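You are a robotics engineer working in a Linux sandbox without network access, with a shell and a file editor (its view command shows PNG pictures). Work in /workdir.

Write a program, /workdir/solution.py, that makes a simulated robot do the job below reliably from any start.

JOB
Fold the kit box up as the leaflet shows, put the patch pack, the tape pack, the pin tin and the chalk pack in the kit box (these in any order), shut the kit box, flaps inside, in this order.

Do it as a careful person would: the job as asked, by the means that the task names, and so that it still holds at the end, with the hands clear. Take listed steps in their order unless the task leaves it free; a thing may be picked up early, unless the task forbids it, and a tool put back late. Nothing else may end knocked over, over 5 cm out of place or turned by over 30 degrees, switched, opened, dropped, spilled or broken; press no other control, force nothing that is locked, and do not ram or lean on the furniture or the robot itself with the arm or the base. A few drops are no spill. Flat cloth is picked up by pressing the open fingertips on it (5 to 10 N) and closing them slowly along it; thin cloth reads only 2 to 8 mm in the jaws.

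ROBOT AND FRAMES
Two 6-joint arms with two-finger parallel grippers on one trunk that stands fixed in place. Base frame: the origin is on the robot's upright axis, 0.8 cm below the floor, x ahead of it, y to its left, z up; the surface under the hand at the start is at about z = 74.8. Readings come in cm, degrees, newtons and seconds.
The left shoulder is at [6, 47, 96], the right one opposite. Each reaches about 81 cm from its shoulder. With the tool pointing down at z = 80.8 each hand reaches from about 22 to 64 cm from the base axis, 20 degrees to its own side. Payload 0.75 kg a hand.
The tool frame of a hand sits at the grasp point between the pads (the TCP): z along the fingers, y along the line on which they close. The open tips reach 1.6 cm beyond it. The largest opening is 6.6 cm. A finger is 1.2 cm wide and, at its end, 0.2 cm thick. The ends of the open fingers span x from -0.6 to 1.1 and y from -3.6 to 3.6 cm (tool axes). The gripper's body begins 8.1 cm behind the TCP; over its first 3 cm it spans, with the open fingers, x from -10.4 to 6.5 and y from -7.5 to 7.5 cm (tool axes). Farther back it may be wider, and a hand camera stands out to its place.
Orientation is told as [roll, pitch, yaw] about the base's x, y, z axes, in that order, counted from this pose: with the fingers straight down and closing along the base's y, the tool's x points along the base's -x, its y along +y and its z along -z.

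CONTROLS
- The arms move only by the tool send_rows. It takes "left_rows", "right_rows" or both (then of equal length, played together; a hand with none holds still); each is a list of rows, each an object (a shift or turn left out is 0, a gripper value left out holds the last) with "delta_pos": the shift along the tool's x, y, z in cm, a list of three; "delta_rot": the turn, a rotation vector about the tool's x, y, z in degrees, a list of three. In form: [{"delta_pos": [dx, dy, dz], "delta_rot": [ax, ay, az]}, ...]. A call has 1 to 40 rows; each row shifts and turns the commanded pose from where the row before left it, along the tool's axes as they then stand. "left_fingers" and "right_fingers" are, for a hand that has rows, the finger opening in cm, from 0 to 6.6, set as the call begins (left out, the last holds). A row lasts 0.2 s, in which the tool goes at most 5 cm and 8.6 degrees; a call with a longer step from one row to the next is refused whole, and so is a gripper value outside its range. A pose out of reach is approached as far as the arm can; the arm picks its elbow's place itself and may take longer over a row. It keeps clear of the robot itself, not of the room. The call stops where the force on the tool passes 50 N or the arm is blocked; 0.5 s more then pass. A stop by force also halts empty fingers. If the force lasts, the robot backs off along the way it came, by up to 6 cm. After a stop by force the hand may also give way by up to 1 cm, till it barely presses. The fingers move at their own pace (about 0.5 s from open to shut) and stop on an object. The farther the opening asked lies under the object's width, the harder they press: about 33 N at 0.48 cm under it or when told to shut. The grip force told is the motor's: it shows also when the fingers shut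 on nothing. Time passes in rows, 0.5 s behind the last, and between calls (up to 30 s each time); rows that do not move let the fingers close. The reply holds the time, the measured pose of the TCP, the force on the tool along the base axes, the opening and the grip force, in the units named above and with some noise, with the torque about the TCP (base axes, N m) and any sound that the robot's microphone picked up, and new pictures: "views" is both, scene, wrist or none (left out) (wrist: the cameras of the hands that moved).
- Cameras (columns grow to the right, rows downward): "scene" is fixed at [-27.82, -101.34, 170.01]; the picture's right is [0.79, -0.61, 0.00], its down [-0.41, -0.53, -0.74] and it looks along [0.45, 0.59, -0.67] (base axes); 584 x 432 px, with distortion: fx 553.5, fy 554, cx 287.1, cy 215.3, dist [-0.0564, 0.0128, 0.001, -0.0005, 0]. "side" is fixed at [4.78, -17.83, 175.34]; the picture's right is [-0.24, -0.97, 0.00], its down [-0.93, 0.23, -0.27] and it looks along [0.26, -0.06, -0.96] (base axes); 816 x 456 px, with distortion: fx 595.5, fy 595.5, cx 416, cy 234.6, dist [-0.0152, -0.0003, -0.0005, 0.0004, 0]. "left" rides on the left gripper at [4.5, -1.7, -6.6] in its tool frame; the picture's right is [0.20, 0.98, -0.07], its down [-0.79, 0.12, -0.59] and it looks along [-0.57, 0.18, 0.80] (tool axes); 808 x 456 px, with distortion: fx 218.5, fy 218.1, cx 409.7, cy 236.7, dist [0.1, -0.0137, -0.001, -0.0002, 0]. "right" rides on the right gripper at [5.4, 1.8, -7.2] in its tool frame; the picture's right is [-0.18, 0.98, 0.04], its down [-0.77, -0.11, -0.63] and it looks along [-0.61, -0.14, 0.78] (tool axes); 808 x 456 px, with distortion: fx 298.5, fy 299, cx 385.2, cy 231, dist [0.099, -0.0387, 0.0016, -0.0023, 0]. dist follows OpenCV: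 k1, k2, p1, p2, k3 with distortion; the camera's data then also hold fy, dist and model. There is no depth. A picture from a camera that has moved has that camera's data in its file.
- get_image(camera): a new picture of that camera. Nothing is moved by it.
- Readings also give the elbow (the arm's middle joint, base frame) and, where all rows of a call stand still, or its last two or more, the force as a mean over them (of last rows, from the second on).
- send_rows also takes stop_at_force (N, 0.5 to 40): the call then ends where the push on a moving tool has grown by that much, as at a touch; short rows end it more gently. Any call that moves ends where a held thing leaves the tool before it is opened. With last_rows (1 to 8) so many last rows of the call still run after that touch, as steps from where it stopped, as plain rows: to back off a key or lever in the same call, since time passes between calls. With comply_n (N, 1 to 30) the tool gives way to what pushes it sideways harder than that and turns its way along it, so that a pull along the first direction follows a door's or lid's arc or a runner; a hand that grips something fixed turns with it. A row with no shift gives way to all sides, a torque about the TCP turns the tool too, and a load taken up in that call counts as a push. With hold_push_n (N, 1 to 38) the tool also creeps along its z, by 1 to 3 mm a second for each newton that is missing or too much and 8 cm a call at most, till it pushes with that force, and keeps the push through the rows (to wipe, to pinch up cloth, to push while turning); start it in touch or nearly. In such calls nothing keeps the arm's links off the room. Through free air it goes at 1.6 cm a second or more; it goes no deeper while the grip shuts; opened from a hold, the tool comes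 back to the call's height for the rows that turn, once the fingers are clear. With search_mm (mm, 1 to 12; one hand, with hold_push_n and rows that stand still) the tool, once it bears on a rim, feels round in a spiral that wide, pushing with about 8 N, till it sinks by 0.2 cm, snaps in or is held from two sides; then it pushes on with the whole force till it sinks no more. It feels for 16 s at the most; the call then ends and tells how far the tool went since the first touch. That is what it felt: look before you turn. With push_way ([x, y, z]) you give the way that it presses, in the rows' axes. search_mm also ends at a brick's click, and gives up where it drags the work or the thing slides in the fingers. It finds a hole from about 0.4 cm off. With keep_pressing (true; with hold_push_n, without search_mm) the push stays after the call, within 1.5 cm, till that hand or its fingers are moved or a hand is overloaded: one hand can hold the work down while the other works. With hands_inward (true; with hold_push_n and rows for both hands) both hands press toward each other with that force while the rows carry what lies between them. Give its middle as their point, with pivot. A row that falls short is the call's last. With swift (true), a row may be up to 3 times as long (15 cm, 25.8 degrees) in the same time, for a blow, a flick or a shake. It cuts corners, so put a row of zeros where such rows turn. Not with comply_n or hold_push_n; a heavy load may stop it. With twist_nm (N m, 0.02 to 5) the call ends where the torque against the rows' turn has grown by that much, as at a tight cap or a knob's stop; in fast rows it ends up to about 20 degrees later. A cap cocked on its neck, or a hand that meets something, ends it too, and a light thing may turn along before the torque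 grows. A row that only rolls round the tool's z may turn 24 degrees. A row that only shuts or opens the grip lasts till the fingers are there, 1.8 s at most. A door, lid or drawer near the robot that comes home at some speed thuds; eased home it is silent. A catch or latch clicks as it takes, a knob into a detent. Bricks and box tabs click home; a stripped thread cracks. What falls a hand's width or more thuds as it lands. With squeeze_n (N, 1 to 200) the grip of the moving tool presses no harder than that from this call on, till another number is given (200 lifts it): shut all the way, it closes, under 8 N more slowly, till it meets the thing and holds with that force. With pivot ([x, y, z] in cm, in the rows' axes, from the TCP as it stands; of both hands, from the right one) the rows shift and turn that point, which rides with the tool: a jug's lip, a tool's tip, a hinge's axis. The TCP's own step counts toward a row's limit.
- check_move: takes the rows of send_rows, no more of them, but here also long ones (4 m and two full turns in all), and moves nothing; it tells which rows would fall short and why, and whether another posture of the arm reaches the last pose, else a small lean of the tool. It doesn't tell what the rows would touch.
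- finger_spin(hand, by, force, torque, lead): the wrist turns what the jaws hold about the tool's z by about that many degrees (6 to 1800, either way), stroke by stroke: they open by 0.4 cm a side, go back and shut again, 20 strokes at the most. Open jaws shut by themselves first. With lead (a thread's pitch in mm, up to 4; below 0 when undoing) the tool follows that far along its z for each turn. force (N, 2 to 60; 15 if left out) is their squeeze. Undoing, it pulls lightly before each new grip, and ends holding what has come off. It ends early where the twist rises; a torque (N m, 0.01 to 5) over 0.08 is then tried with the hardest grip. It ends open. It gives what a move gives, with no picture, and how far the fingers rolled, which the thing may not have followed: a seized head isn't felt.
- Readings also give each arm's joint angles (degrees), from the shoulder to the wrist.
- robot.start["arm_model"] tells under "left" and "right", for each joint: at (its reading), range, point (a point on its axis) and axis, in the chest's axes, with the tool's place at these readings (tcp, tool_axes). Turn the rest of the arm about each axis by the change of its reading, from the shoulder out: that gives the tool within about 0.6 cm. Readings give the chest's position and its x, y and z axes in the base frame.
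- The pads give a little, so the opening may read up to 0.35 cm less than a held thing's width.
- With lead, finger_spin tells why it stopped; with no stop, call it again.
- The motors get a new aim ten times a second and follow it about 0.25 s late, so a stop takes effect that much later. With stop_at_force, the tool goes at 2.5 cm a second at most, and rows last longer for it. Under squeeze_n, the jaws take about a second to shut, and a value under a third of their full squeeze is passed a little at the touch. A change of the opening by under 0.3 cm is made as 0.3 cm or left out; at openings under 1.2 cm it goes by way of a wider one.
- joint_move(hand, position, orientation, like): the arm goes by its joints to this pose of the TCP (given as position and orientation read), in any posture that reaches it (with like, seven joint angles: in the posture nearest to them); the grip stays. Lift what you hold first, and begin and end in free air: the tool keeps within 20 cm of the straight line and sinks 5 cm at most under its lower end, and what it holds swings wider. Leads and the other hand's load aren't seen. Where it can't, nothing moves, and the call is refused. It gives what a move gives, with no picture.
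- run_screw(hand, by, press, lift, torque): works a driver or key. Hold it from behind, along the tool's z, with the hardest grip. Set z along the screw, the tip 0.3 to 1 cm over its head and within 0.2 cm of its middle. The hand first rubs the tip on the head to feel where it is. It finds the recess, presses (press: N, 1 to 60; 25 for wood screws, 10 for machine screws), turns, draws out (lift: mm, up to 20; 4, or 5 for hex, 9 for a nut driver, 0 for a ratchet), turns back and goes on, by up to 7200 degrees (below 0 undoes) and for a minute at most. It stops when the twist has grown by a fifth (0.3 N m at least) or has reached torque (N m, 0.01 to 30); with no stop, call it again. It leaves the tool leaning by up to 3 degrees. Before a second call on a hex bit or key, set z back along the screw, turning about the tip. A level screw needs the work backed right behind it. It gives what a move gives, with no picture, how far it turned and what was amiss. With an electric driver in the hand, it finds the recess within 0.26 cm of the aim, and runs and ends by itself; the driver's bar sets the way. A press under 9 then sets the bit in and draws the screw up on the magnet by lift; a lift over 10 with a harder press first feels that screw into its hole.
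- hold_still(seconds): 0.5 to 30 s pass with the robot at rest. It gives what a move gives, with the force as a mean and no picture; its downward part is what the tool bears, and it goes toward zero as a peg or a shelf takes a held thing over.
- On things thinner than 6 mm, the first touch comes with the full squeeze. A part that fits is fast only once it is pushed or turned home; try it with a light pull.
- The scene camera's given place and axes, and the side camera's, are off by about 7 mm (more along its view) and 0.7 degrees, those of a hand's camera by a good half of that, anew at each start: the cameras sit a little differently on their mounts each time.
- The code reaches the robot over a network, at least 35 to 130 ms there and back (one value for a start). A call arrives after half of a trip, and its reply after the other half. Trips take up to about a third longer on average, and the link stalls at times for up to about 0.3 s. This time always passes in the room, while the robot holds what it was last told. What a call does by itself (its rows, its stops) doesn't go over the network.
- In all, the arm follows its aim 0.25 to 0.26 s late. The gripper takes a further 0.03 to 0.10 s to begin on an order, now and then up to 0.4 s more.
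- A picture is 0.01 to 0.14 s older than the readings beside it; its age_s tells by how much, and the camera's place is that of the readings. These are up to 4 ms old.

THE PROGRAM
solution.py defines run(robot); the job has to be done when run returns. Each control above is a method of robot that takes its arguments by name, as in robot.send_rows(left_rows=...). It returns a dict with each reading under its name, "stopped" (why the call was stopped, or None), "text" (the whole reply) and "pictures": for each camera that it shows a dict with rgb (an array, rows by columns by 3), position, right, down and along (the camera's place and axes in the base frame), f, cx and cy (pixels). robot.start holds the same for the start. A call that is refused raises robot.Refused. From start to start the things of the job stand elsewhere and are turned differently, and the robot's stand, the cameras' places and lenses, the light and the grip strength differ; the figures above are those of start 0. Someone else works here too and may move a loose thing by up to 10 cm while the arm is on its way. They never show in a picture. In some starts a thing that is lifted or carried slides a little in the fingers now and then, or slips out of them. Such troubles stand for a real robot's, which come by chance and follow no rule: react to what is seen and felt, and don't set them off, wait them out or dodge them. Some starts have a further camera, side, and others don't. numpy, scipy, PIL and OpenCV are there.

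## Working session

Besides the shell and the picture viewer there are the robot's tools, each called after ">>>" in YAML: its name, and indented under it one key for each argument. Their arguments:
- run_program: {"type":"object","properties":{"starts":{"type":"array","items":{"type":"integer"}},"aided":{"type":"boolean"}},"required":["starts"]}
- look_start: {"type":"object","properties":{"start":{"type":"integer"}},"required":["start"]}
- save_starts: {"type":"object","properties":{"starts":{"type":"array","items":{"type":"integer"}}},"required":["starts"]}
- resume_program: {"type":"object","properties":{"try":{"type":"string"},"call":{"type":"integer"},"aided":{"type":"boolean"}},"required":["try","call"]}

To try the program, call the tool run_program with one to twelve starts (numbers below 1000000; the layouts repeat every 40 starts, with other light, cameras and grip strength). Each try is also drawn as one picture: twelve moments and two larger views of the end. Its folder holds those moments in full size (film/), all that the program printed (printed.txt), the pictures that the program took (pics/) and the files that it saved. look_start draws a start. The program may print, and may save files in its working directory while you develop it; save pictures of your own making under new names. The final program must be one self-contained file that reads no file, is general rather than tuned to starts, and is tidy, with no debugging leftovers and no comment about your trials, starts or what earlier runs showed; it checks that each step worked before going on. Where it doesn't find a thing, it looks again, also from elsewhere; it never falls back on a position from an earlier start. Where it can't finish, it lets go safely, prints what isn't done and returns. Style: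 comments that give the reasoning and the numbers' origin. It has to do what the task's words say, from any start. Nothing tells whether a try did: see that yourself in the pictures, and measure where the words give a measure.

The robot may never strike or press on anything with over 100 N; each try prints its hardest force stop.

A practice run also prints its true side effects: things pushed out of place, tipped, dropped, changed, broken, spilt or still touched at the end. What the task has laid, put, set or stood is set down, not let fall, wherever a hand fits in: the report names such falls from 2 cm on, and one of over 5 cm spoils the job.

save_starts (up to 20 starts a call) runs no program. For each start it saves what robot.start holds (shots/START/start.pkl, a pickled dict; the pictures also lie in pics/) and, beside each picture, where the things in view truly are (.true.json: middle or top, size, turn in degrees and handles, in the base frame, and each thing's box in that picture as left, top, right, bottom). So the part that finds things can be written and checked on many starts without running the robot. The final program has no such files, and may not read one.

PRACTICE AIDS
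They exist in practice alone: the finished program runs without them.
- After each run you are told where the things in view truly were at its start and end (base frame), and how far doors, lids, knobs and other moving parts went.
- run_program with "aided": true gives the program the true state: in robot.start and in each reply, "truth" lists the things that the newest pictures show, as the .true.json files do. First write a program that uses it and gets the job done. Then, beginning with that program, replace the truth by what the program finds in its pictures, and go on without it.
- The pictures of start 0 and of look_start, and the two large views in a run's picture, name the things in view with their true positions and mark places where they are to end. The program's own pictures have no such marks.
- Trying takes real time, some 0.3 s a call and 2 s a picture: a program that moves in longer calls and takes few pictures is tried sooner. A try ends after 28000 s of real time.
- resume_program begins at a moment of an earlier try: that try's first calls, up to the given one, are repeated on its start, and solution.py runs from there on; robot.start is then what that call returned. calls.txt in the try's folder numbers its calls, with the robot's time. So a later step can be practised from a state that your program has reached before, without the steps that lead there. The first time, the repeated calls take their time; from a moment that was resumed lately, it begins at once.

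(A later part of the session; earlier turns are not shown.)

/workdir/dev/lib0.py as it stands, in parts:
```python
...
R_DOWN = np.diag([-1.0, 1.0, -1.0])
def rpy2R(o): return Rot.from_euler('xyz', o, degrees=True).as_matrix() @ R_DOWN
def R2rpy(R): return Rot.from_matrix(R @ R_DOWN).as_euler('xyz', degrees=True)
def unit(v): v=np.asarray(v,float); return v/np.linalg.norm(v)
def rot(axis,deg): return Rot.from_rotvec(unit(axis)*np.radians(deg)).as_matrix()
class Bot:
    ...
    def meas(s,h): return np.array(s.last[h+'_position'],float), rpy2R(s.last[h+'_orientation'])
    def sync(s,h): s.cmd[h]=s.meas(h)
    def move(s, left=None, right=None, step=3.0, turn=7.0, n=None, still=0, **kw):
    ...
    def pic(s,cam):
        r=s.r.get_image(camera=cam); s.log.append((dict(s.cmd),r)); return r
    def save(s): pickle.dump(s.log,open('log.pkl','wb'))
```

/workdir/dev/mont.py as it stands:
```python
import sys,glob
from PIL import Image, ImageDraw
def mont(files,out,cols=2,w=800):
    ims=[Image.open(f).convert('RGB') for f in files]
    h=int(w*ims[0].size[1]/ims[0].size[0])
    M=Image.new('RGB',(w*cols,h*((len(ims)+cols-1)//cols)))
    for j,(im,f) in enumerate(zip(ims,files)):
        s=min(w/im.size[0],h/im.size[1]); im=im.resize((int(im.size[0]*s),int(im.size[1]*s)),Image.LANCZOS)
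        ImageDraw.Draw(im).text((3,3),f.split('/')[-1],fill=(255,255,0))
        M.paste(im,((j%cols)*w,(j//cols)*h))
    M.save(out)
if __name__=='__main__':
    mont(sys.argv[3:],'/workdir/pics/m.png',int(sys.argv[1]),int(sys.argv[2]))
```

View /workdir/pics/m.png

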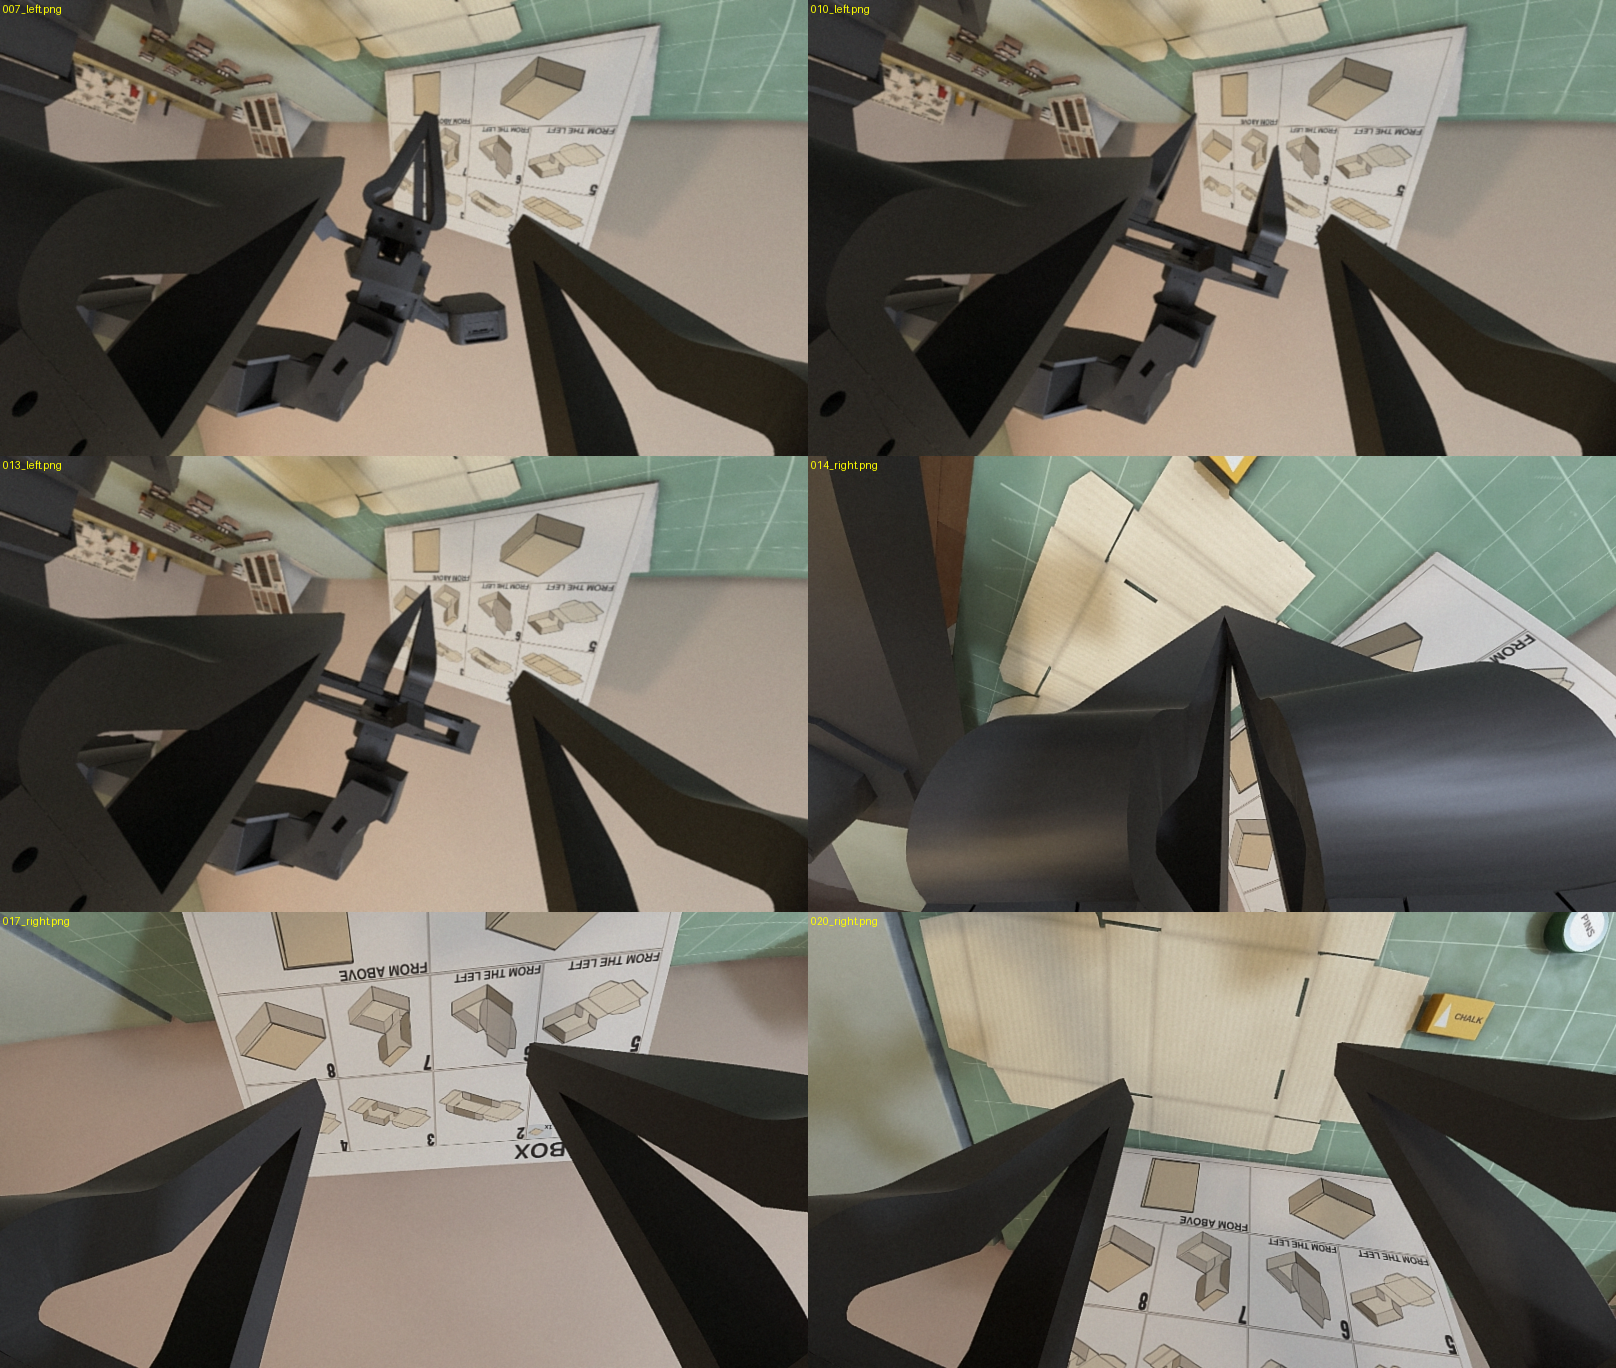

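```bash
cd /workdir; cat >> dev/lib0.py <<'EOF'
TIP=np.array([0.0,0,1.65])
def truth_box(tr):
    T={t['name']:t for t in tr}
    if 'kit box' not in T: return None
    b=T['kit box']; return np.array([b['centre'][0],b['centre'][1],b['foot_top_z'][0]]), rot([0,0,1],b['yaw']-180)
def angles(r):
    tr=r['truth']; tr=tr['things'] if isinstance(tr,dict) else tr
    o=[]
    for t in sorted(tr,key=lambda t:t['name']):
        if t['name']=='kit box': o.append('box %s y%s t%s'%(t['centre'],t['yaw'],t['tilt']))
        elif 'now' in t and t['name'].startswith('kit box'): o.append(''.join(w[0] for w in t['name'][8:].split())+'=%.0f'%t['now'])
    return ' '.join(o)
def frame(z,y):
    z=unit(z); y=np.array(y,float); y=unit(y-z*(y@z)); return np.c_[np.cross(y,z),y,z]
EOF
cat > dev/e2.py <<'EOF'
def run(robot):
    b=Bot(robot)
    o,B=truth_box(robot.start['truth'])
    def P(p,R): return (o+B@np.array(p,float)-B@R@TIP, B@R)
    def st(tag,h='right',cam='side'):
        p,R=b.meas(h); print(tag,B.T@(p+R@TIP-o),'F',B.T@np.array(b.last[h+'_wrist_force']),angles(b.pic(cam)) if cam else '')
    RL=frame([0.1,-0.6,-0.8],[1,0,0])
    RR=frame([0,0.3,-1],[-1,0,0])
    b.move(left=P([-4,5,10],RL),right=P([15.5,-3,10],RR),left_fingers=0,right_fingers=0)
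    b.move(left=P([-4,5,1],RL),right=P([15.5,-3,1],RR))
    b.move(left=P([-4,5,-2],RL),step=0.3,stop_at_force=5); b.sync('left'); st('hold','left',None)
    b.move(left=(b.cmd['left'][0]-[0,0,0.3],b.cmd['left'][1])); st('hold','left',None)
    b.move(right=P([15.5,-3,-2],RR),step=0.3,stop_at_force=3); b.sync('right'); st('touch',cam='right')
    p,R=b.meas('right'); t0=B.T@(p+R@TIP-o); RR=B.T@R
    for dx in [0.7,1.2,1.6,2.0]:
        b.move(right=P(t0+[-dx,0,0.1],RR),step=0.2); st('push%.1f'%dx,cam=None)
    st('',cam='right')
    for a in [5,10,20,30,45,60,90,110]:
        r=4.9 if a<40 else 4
        b.move(right=P(t0+[-2-4.9+r*np.cos(np.radians(a)),0,0.3+r*np.sin(np.radians(a))],RR),step=0.2); st('arc%d'%a,cam='right')
    b.move(right=P([14,-3,8],RR),step=0.5); st('rel')
    robot.hold_still(seconds=10); st('wait')
    b.save()
EOF
cat dev/lib0.py dev/e2.py > solution.py
```

```text
(no output)
```

>>> run_program:
  starts: [21]
  aided: true

```text
start 21: the program ran to its end; ended at 43 s after 31 calls; force stops 0; side effects: the hand isn't clear of kit box; picture: runs/004_start21/film.png
truly, at the start (base frame, cm): kit box middle [38.5, -10.6, 73.6], turned 170.0 degrees; patch pack middle [35.7, 28.8, 74.5], turned 119.0 degrees; kit box inside top [38.5, -10.7, 73.7], turned 170.0 degrees; tape pack middle [48.7, 17.7, 74.3], turned -111.0 degrees; pin tin middle [60.0, 18.8, 74.4], turned 78.0 degrees; chalk pack middle [56.2, 28.8, 74.4], turned -41.0 degrees; kit box right side middle [27.4, -8.5, 73.6], turned to -0.0 degrees (shut 90.0, open 0.0); kit box front wall middle [40.5, 0.1, 73.6], turned to -0.0 degrees (shut 90.0, open 0.0); kit box right front ear middle [29.4, 2.0, 73.6], turned to -0.0 degrees (shut 90.0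, open 0.0); kit box wall top middle [41.0, 3.0, 73.6], turned to -0.0 degrees (shut 90.0, open 0.0); kit box inner wall middle [41.6, 5.9, 73.6], turned to -0.0 degrees (shut 90.0, open 0.0); kit box back wall middle [36.6, -21.2, 73.6], turned to -0.0 degrees (shut 90.0, open 0.0); kit box right back ear middle [25.5, -19.1, 73.6], turned to 0.0 degrees (shut 90.0, open 0.0); kit box left side middle [49.7, -12.6, 73.6], turned to -0.0 degrees (shut 90.0, open 0.0); side wall middle [50.2, 37.9, 79.5], turned -90.0 degrees; kit box left front ear middle [51.6, -2.0, 73.6], turned to -0.0 degrees (shut 90.0, open 0.0)
truly, at the end (base frame, cm): kit box middle [38.0, -10.6, 73.6], turned 170.0 degrees; patch pack middle [35.7, 28.8, 74.5], turned 119.0 degrees; kit box inside top [38.0, -10.8, 73.8], turned 170.0 degrees; tape pack middle [48.7, 17.7, 74.3], turned -111.0 degrees; pin tin middle [60.0, 18.8, 74.4], turned 78.0 degrees; chalk pack middle [56.2, 28.8, 74.4], turned -41.0 degrees; kit box front wall middle [39.8, 0.0, 73.6], turned to 0.0 degrees (shut 90.0, open 0.0); kit box wall top middle [40.3, 3.0, 73.6], turned to -0.0 degrees (shut 90.0, open 0.0); kit box right front ear middle [28.7, 1.9, 73.6], turned to 0.0 degrees (shut 90.0, open 0.0); kit box right side middle [26.9, -8.7, 73.6], turned to 0.0 degrees (shut 90.0, open 0.0); kit box left side middle [49.2, -12.5, 73.6], turned to -0.0 degrees (shut 90.0, open 0.0); kit box inner wall middle [40.8, 5.9, 73.6], turned to -0.0 degrees (shut 90.0, open 0.0); kit box left back ear middle [47.4, -23.1, 73.6], turned to 0.0 degrees (shut 90.0, open 0.0); kit box left front ear middle [51.0, -1.9, 73.6], turned to 0.0 degrees (shut 90.0, open 0.0); kit box back wall middle [36.2, -21.3, 73.6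], turned to -0.0 degrees (shut 90.0, open 0.0); kit box right back ear middle [25.1, -19.4, 73.6], turned to 0.0 degrees (shut 90.0, open 0.0)
truly, parts that move: kit box right side turns from 90 (shut) to 0 (open) degrees: -0 at the start, -0 to -0 on the way, 0 at the end; kit box front wall turns from 90 (shut) to 0 (open) degrees: -0 at the start, -0 to -0 on the way, 0 at the end; kit box right front ear turns from 90 (shut) to 0 (open) degrees: -0 at the start, -0 to -0 on the way, 0 at the end; kit box wall top turns from 90 (shut) to 0 (open) degrees: -0 at the start, -0 to -0 on the way, -0 at the end; kit box inner wall turns from 90 (shut) to 0 (open) degrees: -0 at the start, -0 to -0 on the way, -0 at the end; kit box back wall turns from 90 (shut) to 0 (open) degrees: -0 at the start, -0 to -0 on the way, -0 at the end; kit box right back ear turns from 90 (shut) to 0 (open) degrees: 0 at the start, 0 to 0 on the way, 0 at the end; kit box left side turns from 90 (shut) to 0 (open) degrees: -0 at the start, -0 to -0 on the way, -0 at the end
STOPPED stopped in row 5 (left hand): the force on the tool changed by as much as was asked; the commanded pose now lies on the row's line, as far along as the tool got
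hold [-3.66  4.95  0.6 ] F [ 1.23 -1.81  2.5 ] 
hold [-3.66  4.95  0.61] F [ 2.16 -0.74  2.9 ] 
STOPPED stopped in row 7 (right hand): the force on the tool changed by as much as was asked; the commanded pose now lies on the row's line, as far along as the tool got
touch [15.74 -2.65  0.59] F [ 1.4   1.26 -1.7 ] box [38.7, -10.8, 73.6] y170.0 t0 bw=-0 fw=0 iw=-0 lbe=0 lfe=0 ls=0 rfe=0 rs=0 wt=-0
push0.7 [15.22 -3.02  0.42] F [ 6.76  4.85 -1.  ] 
push1.2 [14.89 -3.16  0.42] F [ 6.74  4.95 -0.9 ] 
push1.6 [14.62 -3.23  0.44] F [ 6.4   5.19 -1.1 ] 
push2.0 [14.17 -3.25  0.43] F [ 6.53  3.28 -0.5 ] 
 [14.17 -3.25  0.43] F [ 6.53  3.28 -0.5 ] box [38.6, -10.8, 73.6] y170.0 t0 bw=-0 fw=0 iw=-0 lbe=0 lfe=0 llw=0 ls=-0 rfe=0 rs=0 wt=-0
arc5 [13.61 -3.01  0.54] F [ 3.12  1.87 -3.  ] box [38.0, -10.6, 73.6] y170.0 t0 bw=-0 fw=0 iw=-0 lbe=0 lfe=0 llw=0 ls=-0 rfe=0 rs=0 wt=-0
arc10 [13.58 -2.87  1.09] F [ 4.26  3.49 -2.8 ] box [38.0, -10.6, 73.6] y170.0 t0 bw=-0 fw=0 iw=-0 lbe=0 lfe=0 llw=0 ls=-0 rfe=0 rs=0 wt=-0
arc20 [13.47 -2.89  1.95] F [ 4.35  4.12 -3.5 ] box [38.0, -10.6, 73.6] y170.0 t0 bw=-0 fw=0 iw=-0 lbe=0 lfe=0 llw=0 ls=-0 rfe=0 rs=0 wt=-0
arc30 [13.07 -2.84  2.76] F [ 4.26  3.49 -2.4 ] box [38.0, -10.6, 73.6] y170.0 t0 bw=-0 fw=0 iw=-0 lbe=0 lfe=0 llw=0 ls=-0 rfe=0 rs=0 wt=-0
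arc45 [11.62 -2.99  3.19] F [ 5.04  4.24 -2.5 ] box [38.0, -10.6, 73.6] y170.0 t0 bw=-0 fw=0 iw=-0 lbe=0 lfe=0 llw=0 ls=-0 rfe=0 rs=0 wt=-0
arc60 [10.76 -2.91  3.84] F [ 5.12  3.24 -2.3 ] box [38.0, -10.6, 73.6] y170.0 t0 bw=-0 fw=0 iw=-0 lbe=0 lfe=0 llw=0 ls=-0 rfe=0 rs=0 wt=-0
arc90 [ 8.83 -2.91  4.51] F [ 4.48  4.55 -1.9 ] box [38.0, -10.6, 73.6] y170.0 t0 bw=-0 fw=0 iw=-0 lbe=0 lfe=0 llw=0 ls=-0 rfe=0 rs=0 wt=-0
arc110 [ 7.42 -2.9   4.33] F [ 4.17  3.98 -1.7 ] box [38.0, -10.6, 73.6] y170.0 t0 bw=-0 fw=0 iw=-0 lbe=0 lfe=0 llw=0 ls=-0 rfe=0 rs=0 wt=-0
rel [13.76 -2.96  8.74] F [-4.33 -3.1   0.3 ] box [38.0, -10.6, 73.6] y170.0 t0 bw=-0 fw=0 iw=-0 lbe=0 lfe=0 ls=-0 rbe=0 rfe=0 rs=0 wt=-0
wait [13.76 -2.96  8.74] F [-4.33 -3.1   0.3 ] box [38.0, -10.6, 73.6] y170.0 t0 bw=-0 fw=0 iw=-0 lbe=0 lfe=0 ls=-0 rbe=0 rfe=0 rs=0 wt=-0
```

```bash
cd /workdir; cat > dev/kin0.py <<'EOF'
SH={'left':np.array([6.0,47.0,96.0]),'right':np.array([6.0,-47.0,96.0])}
L1=30.585; A1=np.radians(11.23); L2=30.0; L3=19.98
def Rx(a): c,s=np.cos(a),np.sin(a); return np.array([[1,0,0],[0,c,-s],[0,s,c]])
def Ry(a): c,s=np.cos(a),np.sin(a); return np.array([[c,0,s],[0,1,0],[-s,0,c]])
def Rz(a): c,s=np.cos(a),np.sin(a); return np.array([[c,-s,0],[s,c,0],[0,0,1]])
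FL=np.array([[0,0,1.],[0,1,0],[-1,0,0]])
def fk(h,q,full=False):
    R0=Rz(q[0]); R1=R0@Ry(q[1]); e=SH[h]+R1@Ry(A1)@[0,0,L1]
    R2=R1@Ry(q[2]-np.pi/2); w=e+R2[:,0]*L2
    R3=R2@Rx(q[3]); R4=R3@Ry(q[4]); R5=R4@Rx(q[5]); p=w+R5[:,0]*L3
    if full: return p,R5@FL,np.array([SH[h],SH[h],e,w,w,w]),np.array([[0,0,1],R0[:,1],R0[:,1],R2[:,0],R3[:,1],R4[:,0]])
    return p,R5@FL
def ik(h,p,R,near):
    w=p-R[:,2]*L3-SH[h]; q0=np.arctan2(w[1],w[0]); r=np.hypot(w[0],w[1]); d=np.linalg.norm(w)
    c=(L1*L1+d*d-L2*L2)/(2*L1*d)
    if c>1: return None
    a=np.arctan2(r,w[2])-np.arccos(c); q1=a-A1
    pit=np.arctan2(-(w[2]-L1*np.cos(a)),r-L1*np.sin(a)); q2=pit-q1+np.pi/2
    M=(Rz(q0)@Ry(pit)).T@R@FL.T
    best=None
    for s in (1,-1):
        q=np.array([q0,q1,q2,np.arctan2(s*M[1,0],-s*M[2,0]),s*np.arccos(np.clip(M[0,0],-1,1)),np.arctan2(s*M[0,1],s*M[0,2])])
        q=near+(q-near+np.pi)%(2*np.pi)-np.pi
        if best is None or np.abs(q-near).sum()<np.abs(best-near).sum(): best=q
    return best
def joints(h,r):
    q=np.radians(np.delete(r[h+'_joint angles'],2))
    return q*[-1,1,1,-1,1,-1] if h=='left' else q
def jac(h,q):
    p,R,P,A=fk(h,q,True); return np.r_[np.cross(A,p-P).T,A.T]
EOF
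cat > dev/e3.py <<'EOF'
def run(robot):
    b=Bot(robot); rng=np.random.default_rng(0)
    o,B=truth_box(robot.start['truth'])
    def rp(h):
        s=1 if h=='left' else -1
        return (np.array([rng.uniform(28,44),s*rng.uniform(16,30),rng.uniform(90,98)]), rot([0,0,1],-s*rng.uniform(0,70))@rot([0,1,0],-rng.uniform(-5,40))@rot([0,0,1],rng.uniform(-40,40))@R_DOWN)
    for i in range(14):
        b.move(left=rp('left'),right=rp('right'),still=2)
        for k in range(4):
            g={}
            for h in ('left','right'):
                q=ik(h,*b.cmd[h],joints(h,b.last)); g[h]=fk(h,q+np.radians(rng.normal(0,1,6)*[1,1,1,2,2,2]))
            b.move(**g,still=0 if k%2 else 3,n=2)
    for h,oth in (('left','right'),('right','left')):
        s=1 if h=='left' else -1
        b.move(**{oth:([30,-s*40,100],R_DOWN)})
        for i in range(14):
            hd=np.degrees(np.arctan2(o[1]-SH[h][1],o[0]-6))
            while True:
                R=rot([0,0,1],hd)@rot([1,0,0],rng.uniform(-20,20))@rot([0,1,0],-rng.uniform(-5,40))@rot([0,0,1],-130+20*i)@R_DOWN
                p=o+B@[rng.uniform(-5,5),rng.uniform(-2,10),rng.uniform(6,16)]-unit(R[:,0]*[1,1,0])*rng.uniform(2,7)
                if np.linalg.norm(p-R[:,2]*L3-SH[h])<57: break
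            b.move(**{h:(p,R)},views='wrist',still=1)
    b.save()
EOF
cat dev/lib0.py dev/kin0.py dev/e3.py > solution.py; cat dev/lib0.py dev/kin0.py > dev/l0.py; cd dev; python3 -c "
from l0 import *
L=pickle.load(open('../runs/003_start1/log.pkl','rb'))
for c,r in L[:8]:
  if 't' in r:
    for h in SH:
        q=joints(h,r); p,R=fk(h,q); print(p-r[h+'_position'],R2rpy(R)-r[h+'_orientation'],np.degrees(ik(h,*c[h],q)-q))
"
```

```text
[-0.01 -0.01 -0.04] [-0.    0.07 -0.07] [-0.09 -1.18  0.43  0.2  -0.35  0.11]
[-0.02  0.02  0.  ] [-0.01 -0.06  0.03] [-0.12  0.7  -1.15  0.4   0.56 -0.02]
[-0.01  0.   -0.03] [-0.    0.07  0.03] [-0.09 -1.08  0.23  0.2  -0.25  0.11]
[-0.07 -0.    0.  ] [-0.08  0.11  0.13] [-0.12  0.7  -1.15  0.4   0.46 -0.02]
[-0.01  0.   -0.03] [-0.    0.07  0.03] [-0.09 -1.08  0.23  0.2  -0.25  0.11]
[-0.07 -0.    0.  ] [-0.08  0.11  0.13] [-0.12  0.7  -1.15  0.4   0.46 -0.02]
[-0.01  0.   -0.03] [-0.    0.07  0.03] [-0.09 -1.08  0.23  0.2  -0.25  0.11]
[-0.04  0.02  0.06] [-0.01  0.04  0.13] [-0.12  0.7  -1.05  0.4   0.46 -0.02]
[ 0.03  0.04 -0.04] [ 0.21  0.14 -0.21] [ -0.     0.63   0.84 -59.84  -3.16  61.43]
[ 0.03 -0.02  0.  ] [-0.03  0.02  0.07] [ 0.2   0.04 -0.12  0.5  -0.12 -0.  ]
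[ 0.02  0.02 -0.04] [ 0.11  0.03 -0.1 ] [ -0.     0.63   0.74 -61.14  -3.06  62.53]
[-0.04 -0.01 -0.07] [-0.12 -0.07  0.07] [-0.   -0.06 -0.02  0.5  -0.22  0.4 ]
```

>>> run_program:
  starts: [21,23,35]
  aided: true

```text
start 21: the program ran to its end; ended at 166 s after 100 calls; force stops 0; side effects: none; picture: runs/005_start21/film.png
truly, at the start (base frame, cm): kit box middle [38.5, -10.6, 73.6], turned 170.0 degrees; patch pack middle [35.7, 28.8, 74.5], turned 119.0 degrees; kit box inside top [38.5, -10.7, 73.7], turned 170.0 degrees; tape pack middle [48.7, 17.7, 74.3], turned -111.0 degrees; pin tin middle [60.0, 18.8, 74.4], turned 78.0 degrees; chalk pack middle [56.2, 28.8, 74.4], turned -41.0 degrees; kit box right side middle [27.4, -8.5, 73.6], turned to -0.0 degrees (shut 90.0, open 0.0); kit box front wall middle [40.5, 0.1, 73.6], turned to -0.0 degrees (shut 90.0, open 0.0); kit box right front ear middle [29.4, 2.0, 73.6], turned to -0.0 degrees (shut 90.0, open 0.0); kit box wall top middle [41.0, 3.0, 73.6], turned to -0.0 degrees (shut 90.0, open 0.0); kit box inner wall middle [41.6, 5.9, 73.6], turned to -0.0 degrees (shut 90.0, open 0.0); kit box back wall middle [36.6, -21.2, 73.6], turned to -0.0 degrees (shut 90.0, open 0.0); kit box right back ear middle [25.5, -19.1, 73.6], turned to 0.0 degrees (shut 90.0, open 0.0); kit box left side middle [49.7, -12.6, 73.6], turned to -0.0 degrees (shut 90.0, open 0.0); side wall middle [50.2, 37.9, 79.5], turned -90.0 degrees; kit box left front ear middle [51.6, -2.0, 73.6], turned to -0.0 degrees (shut 90.0, open 0.0)
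truly, at the end (base frame, cm): kit box middle [38.5, -10.6, 73.6], turned 170.0 degrees; patch pack middle [35.7, 28.8, 74.5], turned 119.0 degrees; kit box inside top [38.5, -10.7, 73.7], turned 170.0 degrees; tape pack middle [48.7, 17.7, 74.3], turned -111.0 degrees; pin tin middle [60.0, 18.8, 74.4], turned 78.0 degrees; chalk pack middle [56.2, 28.8, 74.4], turned -41.0 degrees; kit box back wall middle [36.6, -21.2, 73.6], turned to -0.0 degrees (shut 90.0, open 0.0); kit box right side middle [27.4, -8.5, 73.6], turned to -0.0 degrees (shut 90.0, open 0.0); kit box left side middle [49.7, -12.6, 73.6], turned to -0.0 degrees (shut 90.0, open 0.0); kit box front wall middle [40.5, 0.1, 73.6], turned to -0.0 degrees (shut 90.0, open 0.0); kit box right back ear middle [25.5, -19.1, 73.6], turned to 0.0 degrees (shut 90.0, open 0.0); kit box left back ear middle [47.7, -23.2, 73.6], turned to 0.0 degrees (shut 90.0, open 0.0); kit box wall top middle [41.0, 3.0, 73.6], turned to -0.0 degrees (shut 90.0, open 0.0); kit box right front ear middle [29.4, 2.0, 73.6], turned to -0.0 degrees (shut 90.0, open 0.0); kit box left front ear middle [51.6, -2.0, 73.6], turned to -0.0 degrees (shut 90.0, open 0.0); kit box inner wall middle [41.6, 5.9, 73.6], turned to -0.0 degrees (shut 90.0, open 0.0)
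truly, parts that move: kit box right side turns from 90 (shut) to 0 (open) degrees: -0 at the start, -0 to -0 on the way, -0 at the end; kit box front wall turns from 90 (shut) to 0 (open) degrees: -0 at the start, -0 to -0 on the way, -0 at the end; kit box right front ear turns from 90 (shut) to 0 (open) degrees: -0 at the start, -0 to -0 on the way, -0 at the end; kit box wall top turns from 90 (shut) to 0 (open) degrees: -0 at the start, -0 to -0 on the way, -0 at the end; kit box inner wall turns from 90 (shut) to 0 (open) degrees: -0 at the start, -0 to -0 on the way, -0 at the end; kit box back wall turns from 90 (shut) to 0 (open) degrees: -0 at the start, -0 to -0 on the way, -0 at the end; kit box right back ear turns from 90 (shut) to 0 (open) degrees: 0 at the start, 0 to 0 on the way, 0 at the end; kit box left side turns from 90 (shut) to 0 (open) degrees: -0 at the start, -0 to -0 on the way, -0 at the end

start 23: the program ran to its end; ended at 164 s after 100 calls; force stops 0; side effects: none; picture: runs/005_start23/film.png
truly, at the start (base frame, cm): kit box middle [39.4, -10.2, 73.6], turned 166.0 degrees; patch pack middle [47.5, 21.5, 74.5], turned -25.0 degrees; kit box inside top [39.4, -10.3, 73.8], turned 166.0 degrees; tape pack middle [39.4, 31.7, 74.3], turned -61.0 degrees; pin tin middle [57.2, 28.4, 74.5], turned 85.0 degrees; chalk pack middle [65.9, 22.3, 74.5], turned 98.0 degrees; kit box right side middle [28.5, -7.4, 73.6], turned to -0.0 degrees (shut 90.0, open 0.0); kit box right front ear middle [31.1, 3.0, 73.6], turned to -0.0 degrees (shut 90.0, open 0.0); kit box right back ear middle [25.8, -17.8, 73.6], turned to 0.0 degrees (shut 90.0, open 0.0); kit box front wall middle [42.1, 0.3, 73.6], turned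 to -0.0 degrees (shut 90.0, open 0.0); kit box wall top middle [42.8, 3.2, 73.6], turned to -0.0 degrees (shut 90.0, open 0.0); kit box back wall middle [36.8, -20.7, 73.6], turned to -0.0 degrees (shut 90.0, open 0.0); kit box inner wall middle [43.6, 6.1, 73.6], turned to -0.0 degrees (shut 90.0, open 0.0); kit box left side middle [50.4, -13.0, 73.6], turned to -0.0 degrees (shut 90.0, open 0.0); kit box right lid wing middle [24.2, -28.5, 73.6], turned to 0.0 degrees (shut 90.0, open 0.0); side wall middle [53.2, 37.7, 79.6], turned -82.0 degrees
truly, at the end (base frame, cm): kit box middle [39.4, -10.2, 73.6], turned 166.0 degrees; patch pack middle [47.5, 21.5, 74.5], turned -25.0 degrees; kit box inside top [39.4, -10.3, 73.8], turned 166.0 degrees; tape pack middle [39.4, 31.7, 74.3], turned -61.0 degrees; pin tin middle [57.2, 28.4, 74.5], turned 85.0 degrees; chalk pack middle [65.9, 22.3, 74.5], turned 98.0 degrees; kit box right side middle [28.5, -7.4, 73.6], turned to -0.0 degrees (shut 90.0, open 0.0); kit box front wall middle [42.1, 0.3, 73.6], turned to -0.0 degrees (shut 90.0, open 0.0); kit box right front ear middle [31.1, 3.0, 73.6], turned to -0.0 degrees (shut 90.0, open 0.0); kit box wall top middle [42.8, 3.2, 73.6], turned to -0.0 degrees (shut 90.0, open 0.0); kit box back wall middle [36.8, -20.7, 73.6], turned to -0.0 degrees (shut 90.0, open 0.0); kit box right back ear middle [25.8, -17.8, 73.6], turned to 0.0 degrees (shut 90.0, open 0.0); kit box inner wall middle [43.6, 6.1, 73.6], turned to -0.0 degrees (shut 90.0, open 0.0); kit box left side middle [50.4, -13.0, 73.6], turned to -0.0 degrees (shut 90.0, open 0.0); kit box left front ear middle [53.0, -2.5, 73.6], turned to -0.0 degrees (shut 90.0, open 0.0); kit box left back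 ear middle [47.7, -23.4, 73.6], turned to 0.0 degrees (shut 90.0, open 0.0)
truly, parts that move: kit box right side turns from 90 (shut) to 0 (open) degrees: -0 at the start, -0 to -0 on the way, -0 at the end; kit box right front ear turns from 90 (shut) to 0 (open) degrees: -0 at the start, -0 to -0 on the way, -0 at the end; kit box right back ear turns from 90 (shut) to 0 (open) degrees: 0 at the start, 0 to 0 on the way, 0 at the end; kit box front wall turns from 90 (shut) to 0 (open) degrees: -0 at the start, -0 to -0 on the way, -0 at the end; kit box wall top turns from 90 (shut) to 0 (open) degrees: -0 at the start, -0 to -0 on the way, -0 at the end; kit box back wall turns from 90 (shut) to 0 (open) degrees: -0 at the start, -0 to -0 on the way, -0 at the end; kit box inner wall turns from 90 (shut) to 0 (open) degrees: -0 at the start, -0 to -0 on the way, -0 at the end; kit box left side turns from 90 (shut) to 0 (open) degrees: -0 at the start, -0 to -0 on the way, -0 at the end

start 35: the program ran to its end; ended at 164 s after 100 calls; force stops 0; side effects: none; picture: runs/005_start35/film.png
truly, at the start (base frame, cm): kit box middle [40.1, -10.4, 73.2], turned 156.0 degrees; patch pack middle [41.3, 19.3, 74.1], turned 140.0 degrees; kit box inside top [40.0, -10.6, 73.4], turned 156.0 degrees; tape pack middle [52.4, 31.6, 74.0], turned 14.0 degrees; pin tin middle [35.0, 16.0, 74.1], turned 93.0 degrees; chalk pack middle [48.7, 13.9, 74.1], turned 13.0 degrees; kit box right side middle [29.7, -5.9, 73.2], turned to -0.0 degrees (shut 90.0, open 0.0); kit box right back ear middle [25.4, -15.7, 73.2], turned to 0.0 degrees (shut 90.0, open 0.0); kit box right front ear middle [34.1, 4.0, 73.2], turned to -0.0 degrees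 (shut 90.0, open 0.0); kit box back wall middle [35.7, -20.4, 73.2], turned to -0.0 degrees (shut 90.0, open 0.0); kit box front wall middle [44.5, -0.5, 73.2], turned to -0.0 degrees (shut 90.0, open 0.0); kit box wall top middle [45.7, 2.2, 73.2], turned to -0.0 degrees (shut 90.0, open 0.0); kit box right lid wing middle [22.1, -26.0, 73.2], turned to 0.0 degrees (shut 90.0, open 0.0); kit box inner wall middle [46.9, 4.9, 73.2], turned to -0.0 degrees (shut 90.0, open 0.0); kit box lid middle [31.6, -29.8, 73.2], turned to -0.0 degrees (shut 90.0, open 0.0); kit box left side middle [50.5, -15.0, 73.2], turned to -0.0 degrees (shut 90.0, open 0.0)
truly, at the end (base frame, cm): kit box middle [40.1, -10.4, 73.2], turned 156.0 degrees; patch pack middle [41.3, 19.3, 74.1], turned 140.0 degrees; kit box inside top [40.0, -10.6, 73.4], turned 156.0 degrees; tape pack middle [52.4, 31.6, 74.0], turned 14.0 degrees; pin tin middle [35.0, 16.0, 74.1], turned 93.0 degrees; chalk pack middle [48.7, 13.9, 74.1], turned 13.0 degrees; kit box front wall middle [44.5, -0.5, 73.2], turned to -0.0 degrees (shut 90.0, open 0.0); kit box right side middle [29.7, -5.9, 73.2], turned to -0.0 degrees (shut 90.0, open 0.0); kit box left side middle [50.5, -15.0, 73.2], turned to -0.0 degrees (shut 90.0, open 0.0); kit box back wall middle [35.7, -20.4, 73.2], turned to -0.0 degrees (shut 90.0, open 0.0); kit box wall top middle [45.7, 2.2, 73.2], turned to -0.0 degrees (shut 90.0, open 0.0); kit box right front ear middle [34.1, 4.0, 73.2], turned to -0.0 degrees (shut 90.0, open 0.0); kit box left front ear middle [54.8, -5.2, 73.2], turned to -0.0 degrees (shut 90.0, open 0.0); kit box inner wall middle [46.9, 4.9, 73.2], turned to -0.0 degrees (shut 90.0, open 0.0); kit box right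 back ear middle [25.4, -15.7, 73.2], turned to 0.0 degrees (shut 90.0, open 0.0); kit box left back ear middle [46.1, -24.8, 73.2], turned to 0.0 degrees (shut 90.0, open 0.0)
truly, parts that move: kit box right side turns from 90 (shut) to 0 (open) degrees: -0 at the start, -0 to -0 on the way, -0 at the end; kit box right back ear turns from 90 (shut) to 0 (open) degrees: 0 at the start, 0 to 0 on the way, 0 at the end; kit box right front ear turns from 90 (shut) to 0 (open) degrees: -0 at the start, -0 to -0 on the way, -0 at the end; kit box back wall turns from 90 (shut) to 0 (open) degrees: -0 at the start, -0 to -0 on the way, -0 at the end; kit box front wall turns from 90 (shut) to 0 (open) degrees: -0 at the start, -0 to -0 on the way, -0 at the end; kit box wall top turns from 90 (shut) to 0 (open) degrees: -0 at the start, -0 to -0 on the way, -0 at the end; kit box right lid wing turns from 90 (shut) to 0 (open) degrees: 0 at the start, 0 to 0 on the way, 0 at the end; kit box inner wall turns from 90 (shut) to 0 (open) degrees: -0 at the start, -0 to -0 on the way, -0 at the end
```

```bash
cd /workdir/dev; python3 -c "import matplotlib" ; cat > plot.py <<'EOF'
import numpy as np, cv2
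COL=[(255,0,0),(0,0,255),(0,160,0),(200,0,200),(0,160,200),(0,0,0),(200,160,0),(120,120,120)]
def panels(P,out='/workdir/pics/p.png',cols=3,w=460,h=300,line=False):
    rows=(len(P)+cols-1)//cols; M=np.full((rows*h,cols*w,3),255,np.uint8)
    for k,(title,S) in enumerate(P):
        im=M[(k//cols)*h:(k//cols+1)*h,(k%cols)*w:(k%cols+1)*w]
        X=np.concatenate([s[0] for s in S]);Y=np.concatenate([s[1] for s in S])
        x0,x1,y0,y1=X.min(),X.max()+1e-9,Y.min(),Y.max()+1e-9
        f=lambda x,y:(int(45+(x-x0)/(x1-x0)*(w-60)),int(h-20-(y-y0)/(y1-y0)*(h-40)))
        for t in np.linspace(0,1,5):
            x,y=x0+t*(x1-x0),y0+t*(y1-y0)
            cv2.line(im,f(x,y0),f(x,y1),(225,)*3);cv2.line(im,f(x0,y),f(x1,y),(225,)*3)
            cv2.putText(im,'%.3g'%x,(f(x,y0)[0]-15,h-5),0,0.38,0);cv2.putText(im,'%.3g'%y,(0,f(x0,y)[1]+4),0,0.38,0)
        cv2.putText(im,title,(50,13),0,0.45,0)
        for j,s in enumerate(S):
            pts=[f(x,y) for x,y in zip(*s)]
            for p in pts: cv2.circle(im,p,2,COL[j%8],-1)
            if line: cv2.polylines(im,[np.array(pts)],False,COL[j%8])
    cv2.imwrite(out,M)
EOF
cat > a3.py <<'EOF'
from l0 import *
from plot import *
D={}
for st in (21,23,35):
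  L=pickle.load(open(f'../runs/005_start{st}/log.pkl','rb'))
  for h in SH:
    d=[];qp=None
    for c,r in L:
        q=joints(h,r); q=ik(h,np.array(r[h+'_position']),rpy2R(r[h+'_orientation']),q); qc=ik(h,*c[h],q)
        if qp is not None and np.abs(qc-qp).max()>0.003:
            p,R,P,A=fk(h,q,True)
            g=[np.cross(x-P[j],[0,0,-1])@A[j] for j,x in ((1,P[2]),(1,P[3]),(1,p),(2,P[3]),(2,p),(3,p),(4,p))]
            d.append(np.r_[np.degrees(qc-qm),np.degrees(qc-q),g])
        qp,qm=qc,q
    D[st,h]=np.array(d)
panels([('j%d'%j,[(np.clip(d[:,j],-5,5)+0.03*d[:,j].clip(-40,40),d[:,6+j].clip(-3,3)) for d in D.values()]) for j in range(6)]+
 [('g%d'%j,[(d[np.abs(d[:,j])>2.5,k],d[np.abs(d[:,j])>2.5,6+j].clip(-3,3)) for d in D.values()]) for j,k in ((1,13),(2,16),(4,18))])
EOF
python3 a3.py
```

```text
Traceback (most recent call last):
  File "<string>", line 1, in <module>
    import matplotlib
ModuleNotFoundError: No module named 'matplotlib'
```

View /workdir/pics/p.png

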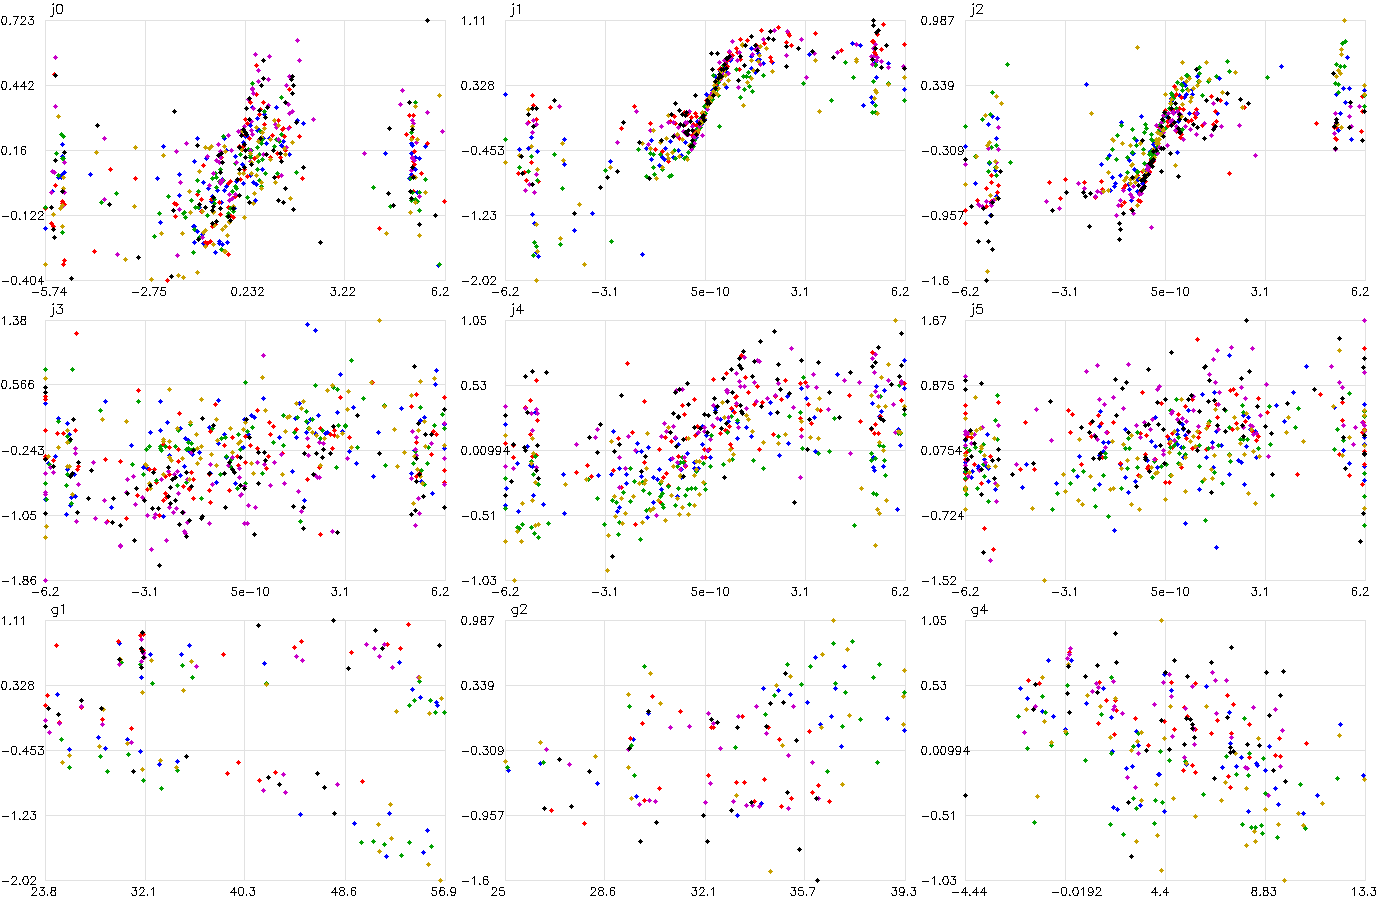

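```bash
cd /workdir/dev; cat >> a3.py <<'EOF'
panels([('j%d'%j,[(np.arange(len(d)),d[:,6+j].clip(-3,3)) for k,d in D.items() if k[1]=='right']) for j in (0,3,4,5)],cols=1,w=1300,h=200,line=True)
d=D[21,'right']; print(d[:16,:12])
for j in range(6):
    X=np.concatenate([d for d in D.values()]); 
    X=X[np.abs(X[:,j])>1.5]; s=np.sign(X[:,j]); g={1:X[:,13],2:X[:,16],3:X[:,17],4:X[:,18]}.get(j,np.zeros(len(X)))
    A=np.c_[np.ones(len(X)),s,g/10,s*np.abs(g)/10]; c=np.linalg.lstsq(A,X[:,6+j],rcond=None)[0]; print(j,c,np.std(X[:,6+j]-A@c))
EOF
python3 a3.py
```

```text
[[  0.25   0.52   0.07   2.26  -1.33   0.98   0.29   0.53  -0.02  -1.29  -0.41   1.43]
 [ -0.72   0.32  -0.18  -0.21   0.02   2.14  -0.17   0.29  -0.08  -0.44  -0.05   0.75]
 [  1.17   1.07   0.18  -1.07   2.86   4.68   0.15   0.63   0.08  -0.74   0.26   0.75]
 [ -1.14   1.02   0.51   0.65  -2.11  -0.57  -0.04   0.51   0.22  -0.48  -0.58   0.26]
 [ 22.24 -11.39  10.24 -59.09   1.29  37.36   0.19   0.21  -0.09  -0.34   0.47   0.29]
 [  0.24   2.21   0.1   -1.61  -0.29  -1.89   0.23   1.02  -0.02  -0.53   0.12  -0.02]
 [ -0.06   2.6   -0.45  -2.     0.62   2.04  -0.04   0.81  -0.53  -0.38   0.17   0.33]
 [ -0.21  -0.27   0.34  -2.94  -1.26   1.57  -0.12  -0.16   0.25  -0.73  -0.21   0.48]
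 [  0.57  -0.92   1.67   0.72   1.48   2.81   0.4   -0.05   0.19  -0.33   0.37   0.71]
 [  8.21   0.98  -5.57  10.28 -11.53   0.14   0.11   0.72  -0.66   0.44  -0.04  -0.33]
 [  1.26  -1.65   0.57   1.12   0.81   0.41   0.13  -0.13   0.09  -0.28   0.02   0.52]
 [  1.21  -0.42   0.17  -1.98  -1.     0.49   0.05  -0.06  -0.01   0.22   0.08  -0.14]
 [ -0.25  -0.59  -0.25   3.85  -0.02   0.03  -0.29  -0.15  -0.25   0.59   0.01  -0.32]
 [  0.08   0.46  -0.4   -2.35   2.07  -4.19   0.18   0.5   -0.4   -0.83   0.13   0.41]
 [-17.89  15.57 -12.59  13.54   8.57  17.09  -0.16   0.75  -0.56  -0.54   0.14   0.44]
 [ -0.75   0.28   0.03  -1.86  -1.08  -2.77  -0.05   0.23   0.08  -0.7   -0.27   0.51]]
0 [0.05 0.08 0.   0.  ] 0.20198681523621803
1 [ 1.04  0.06 -0.29  0.17] 0.23480127918400442
2 [-0.91  0.16  0.21  0.06] 0.3320244214832915
3 [-0.31  0.23  0.29 -0.12] 0.48139872102375425
4 [ 0.08  0.3  -0.07 -0.15] 0.32572724930852565
5 [0.17 0.18 0.   0.  ] 0.45344313650967355
```

View /workdir/pics/p.png

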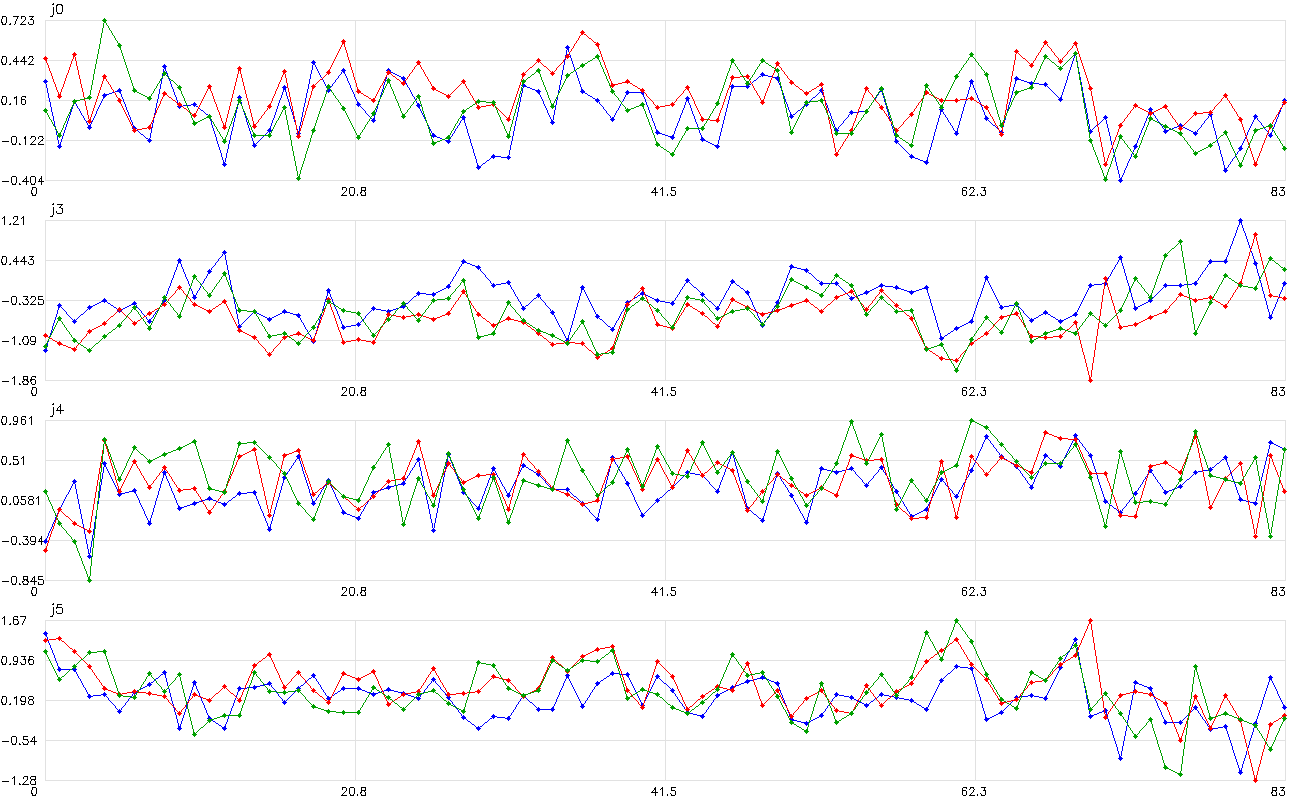

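```bash
cd /workdir/runs/005_start21/pics; ls *.png | tr '\n' ' '; python3 /workdir/dev/mont.py 5 380 $(ls *.png | grep -v '^000')
```

```text
000_left.png 000_right.png 000_scene.png 000_side.png 091_left.png 092_left.png 094_left.png 095_left.png 096_left.png 097_left.png 099_left.png 100_left.png 101_left.png 102_left.png 104_left.png 105_left.png 106_left.png 107_left.png 110_right.png 111_right.png 113_right.png 114_right.png 115_right.png 116_right.png 117_right.png 119_right.png 120_right.png 121_right.png 122_right.png 123_right.png 125_right.png 126_right.png 
```

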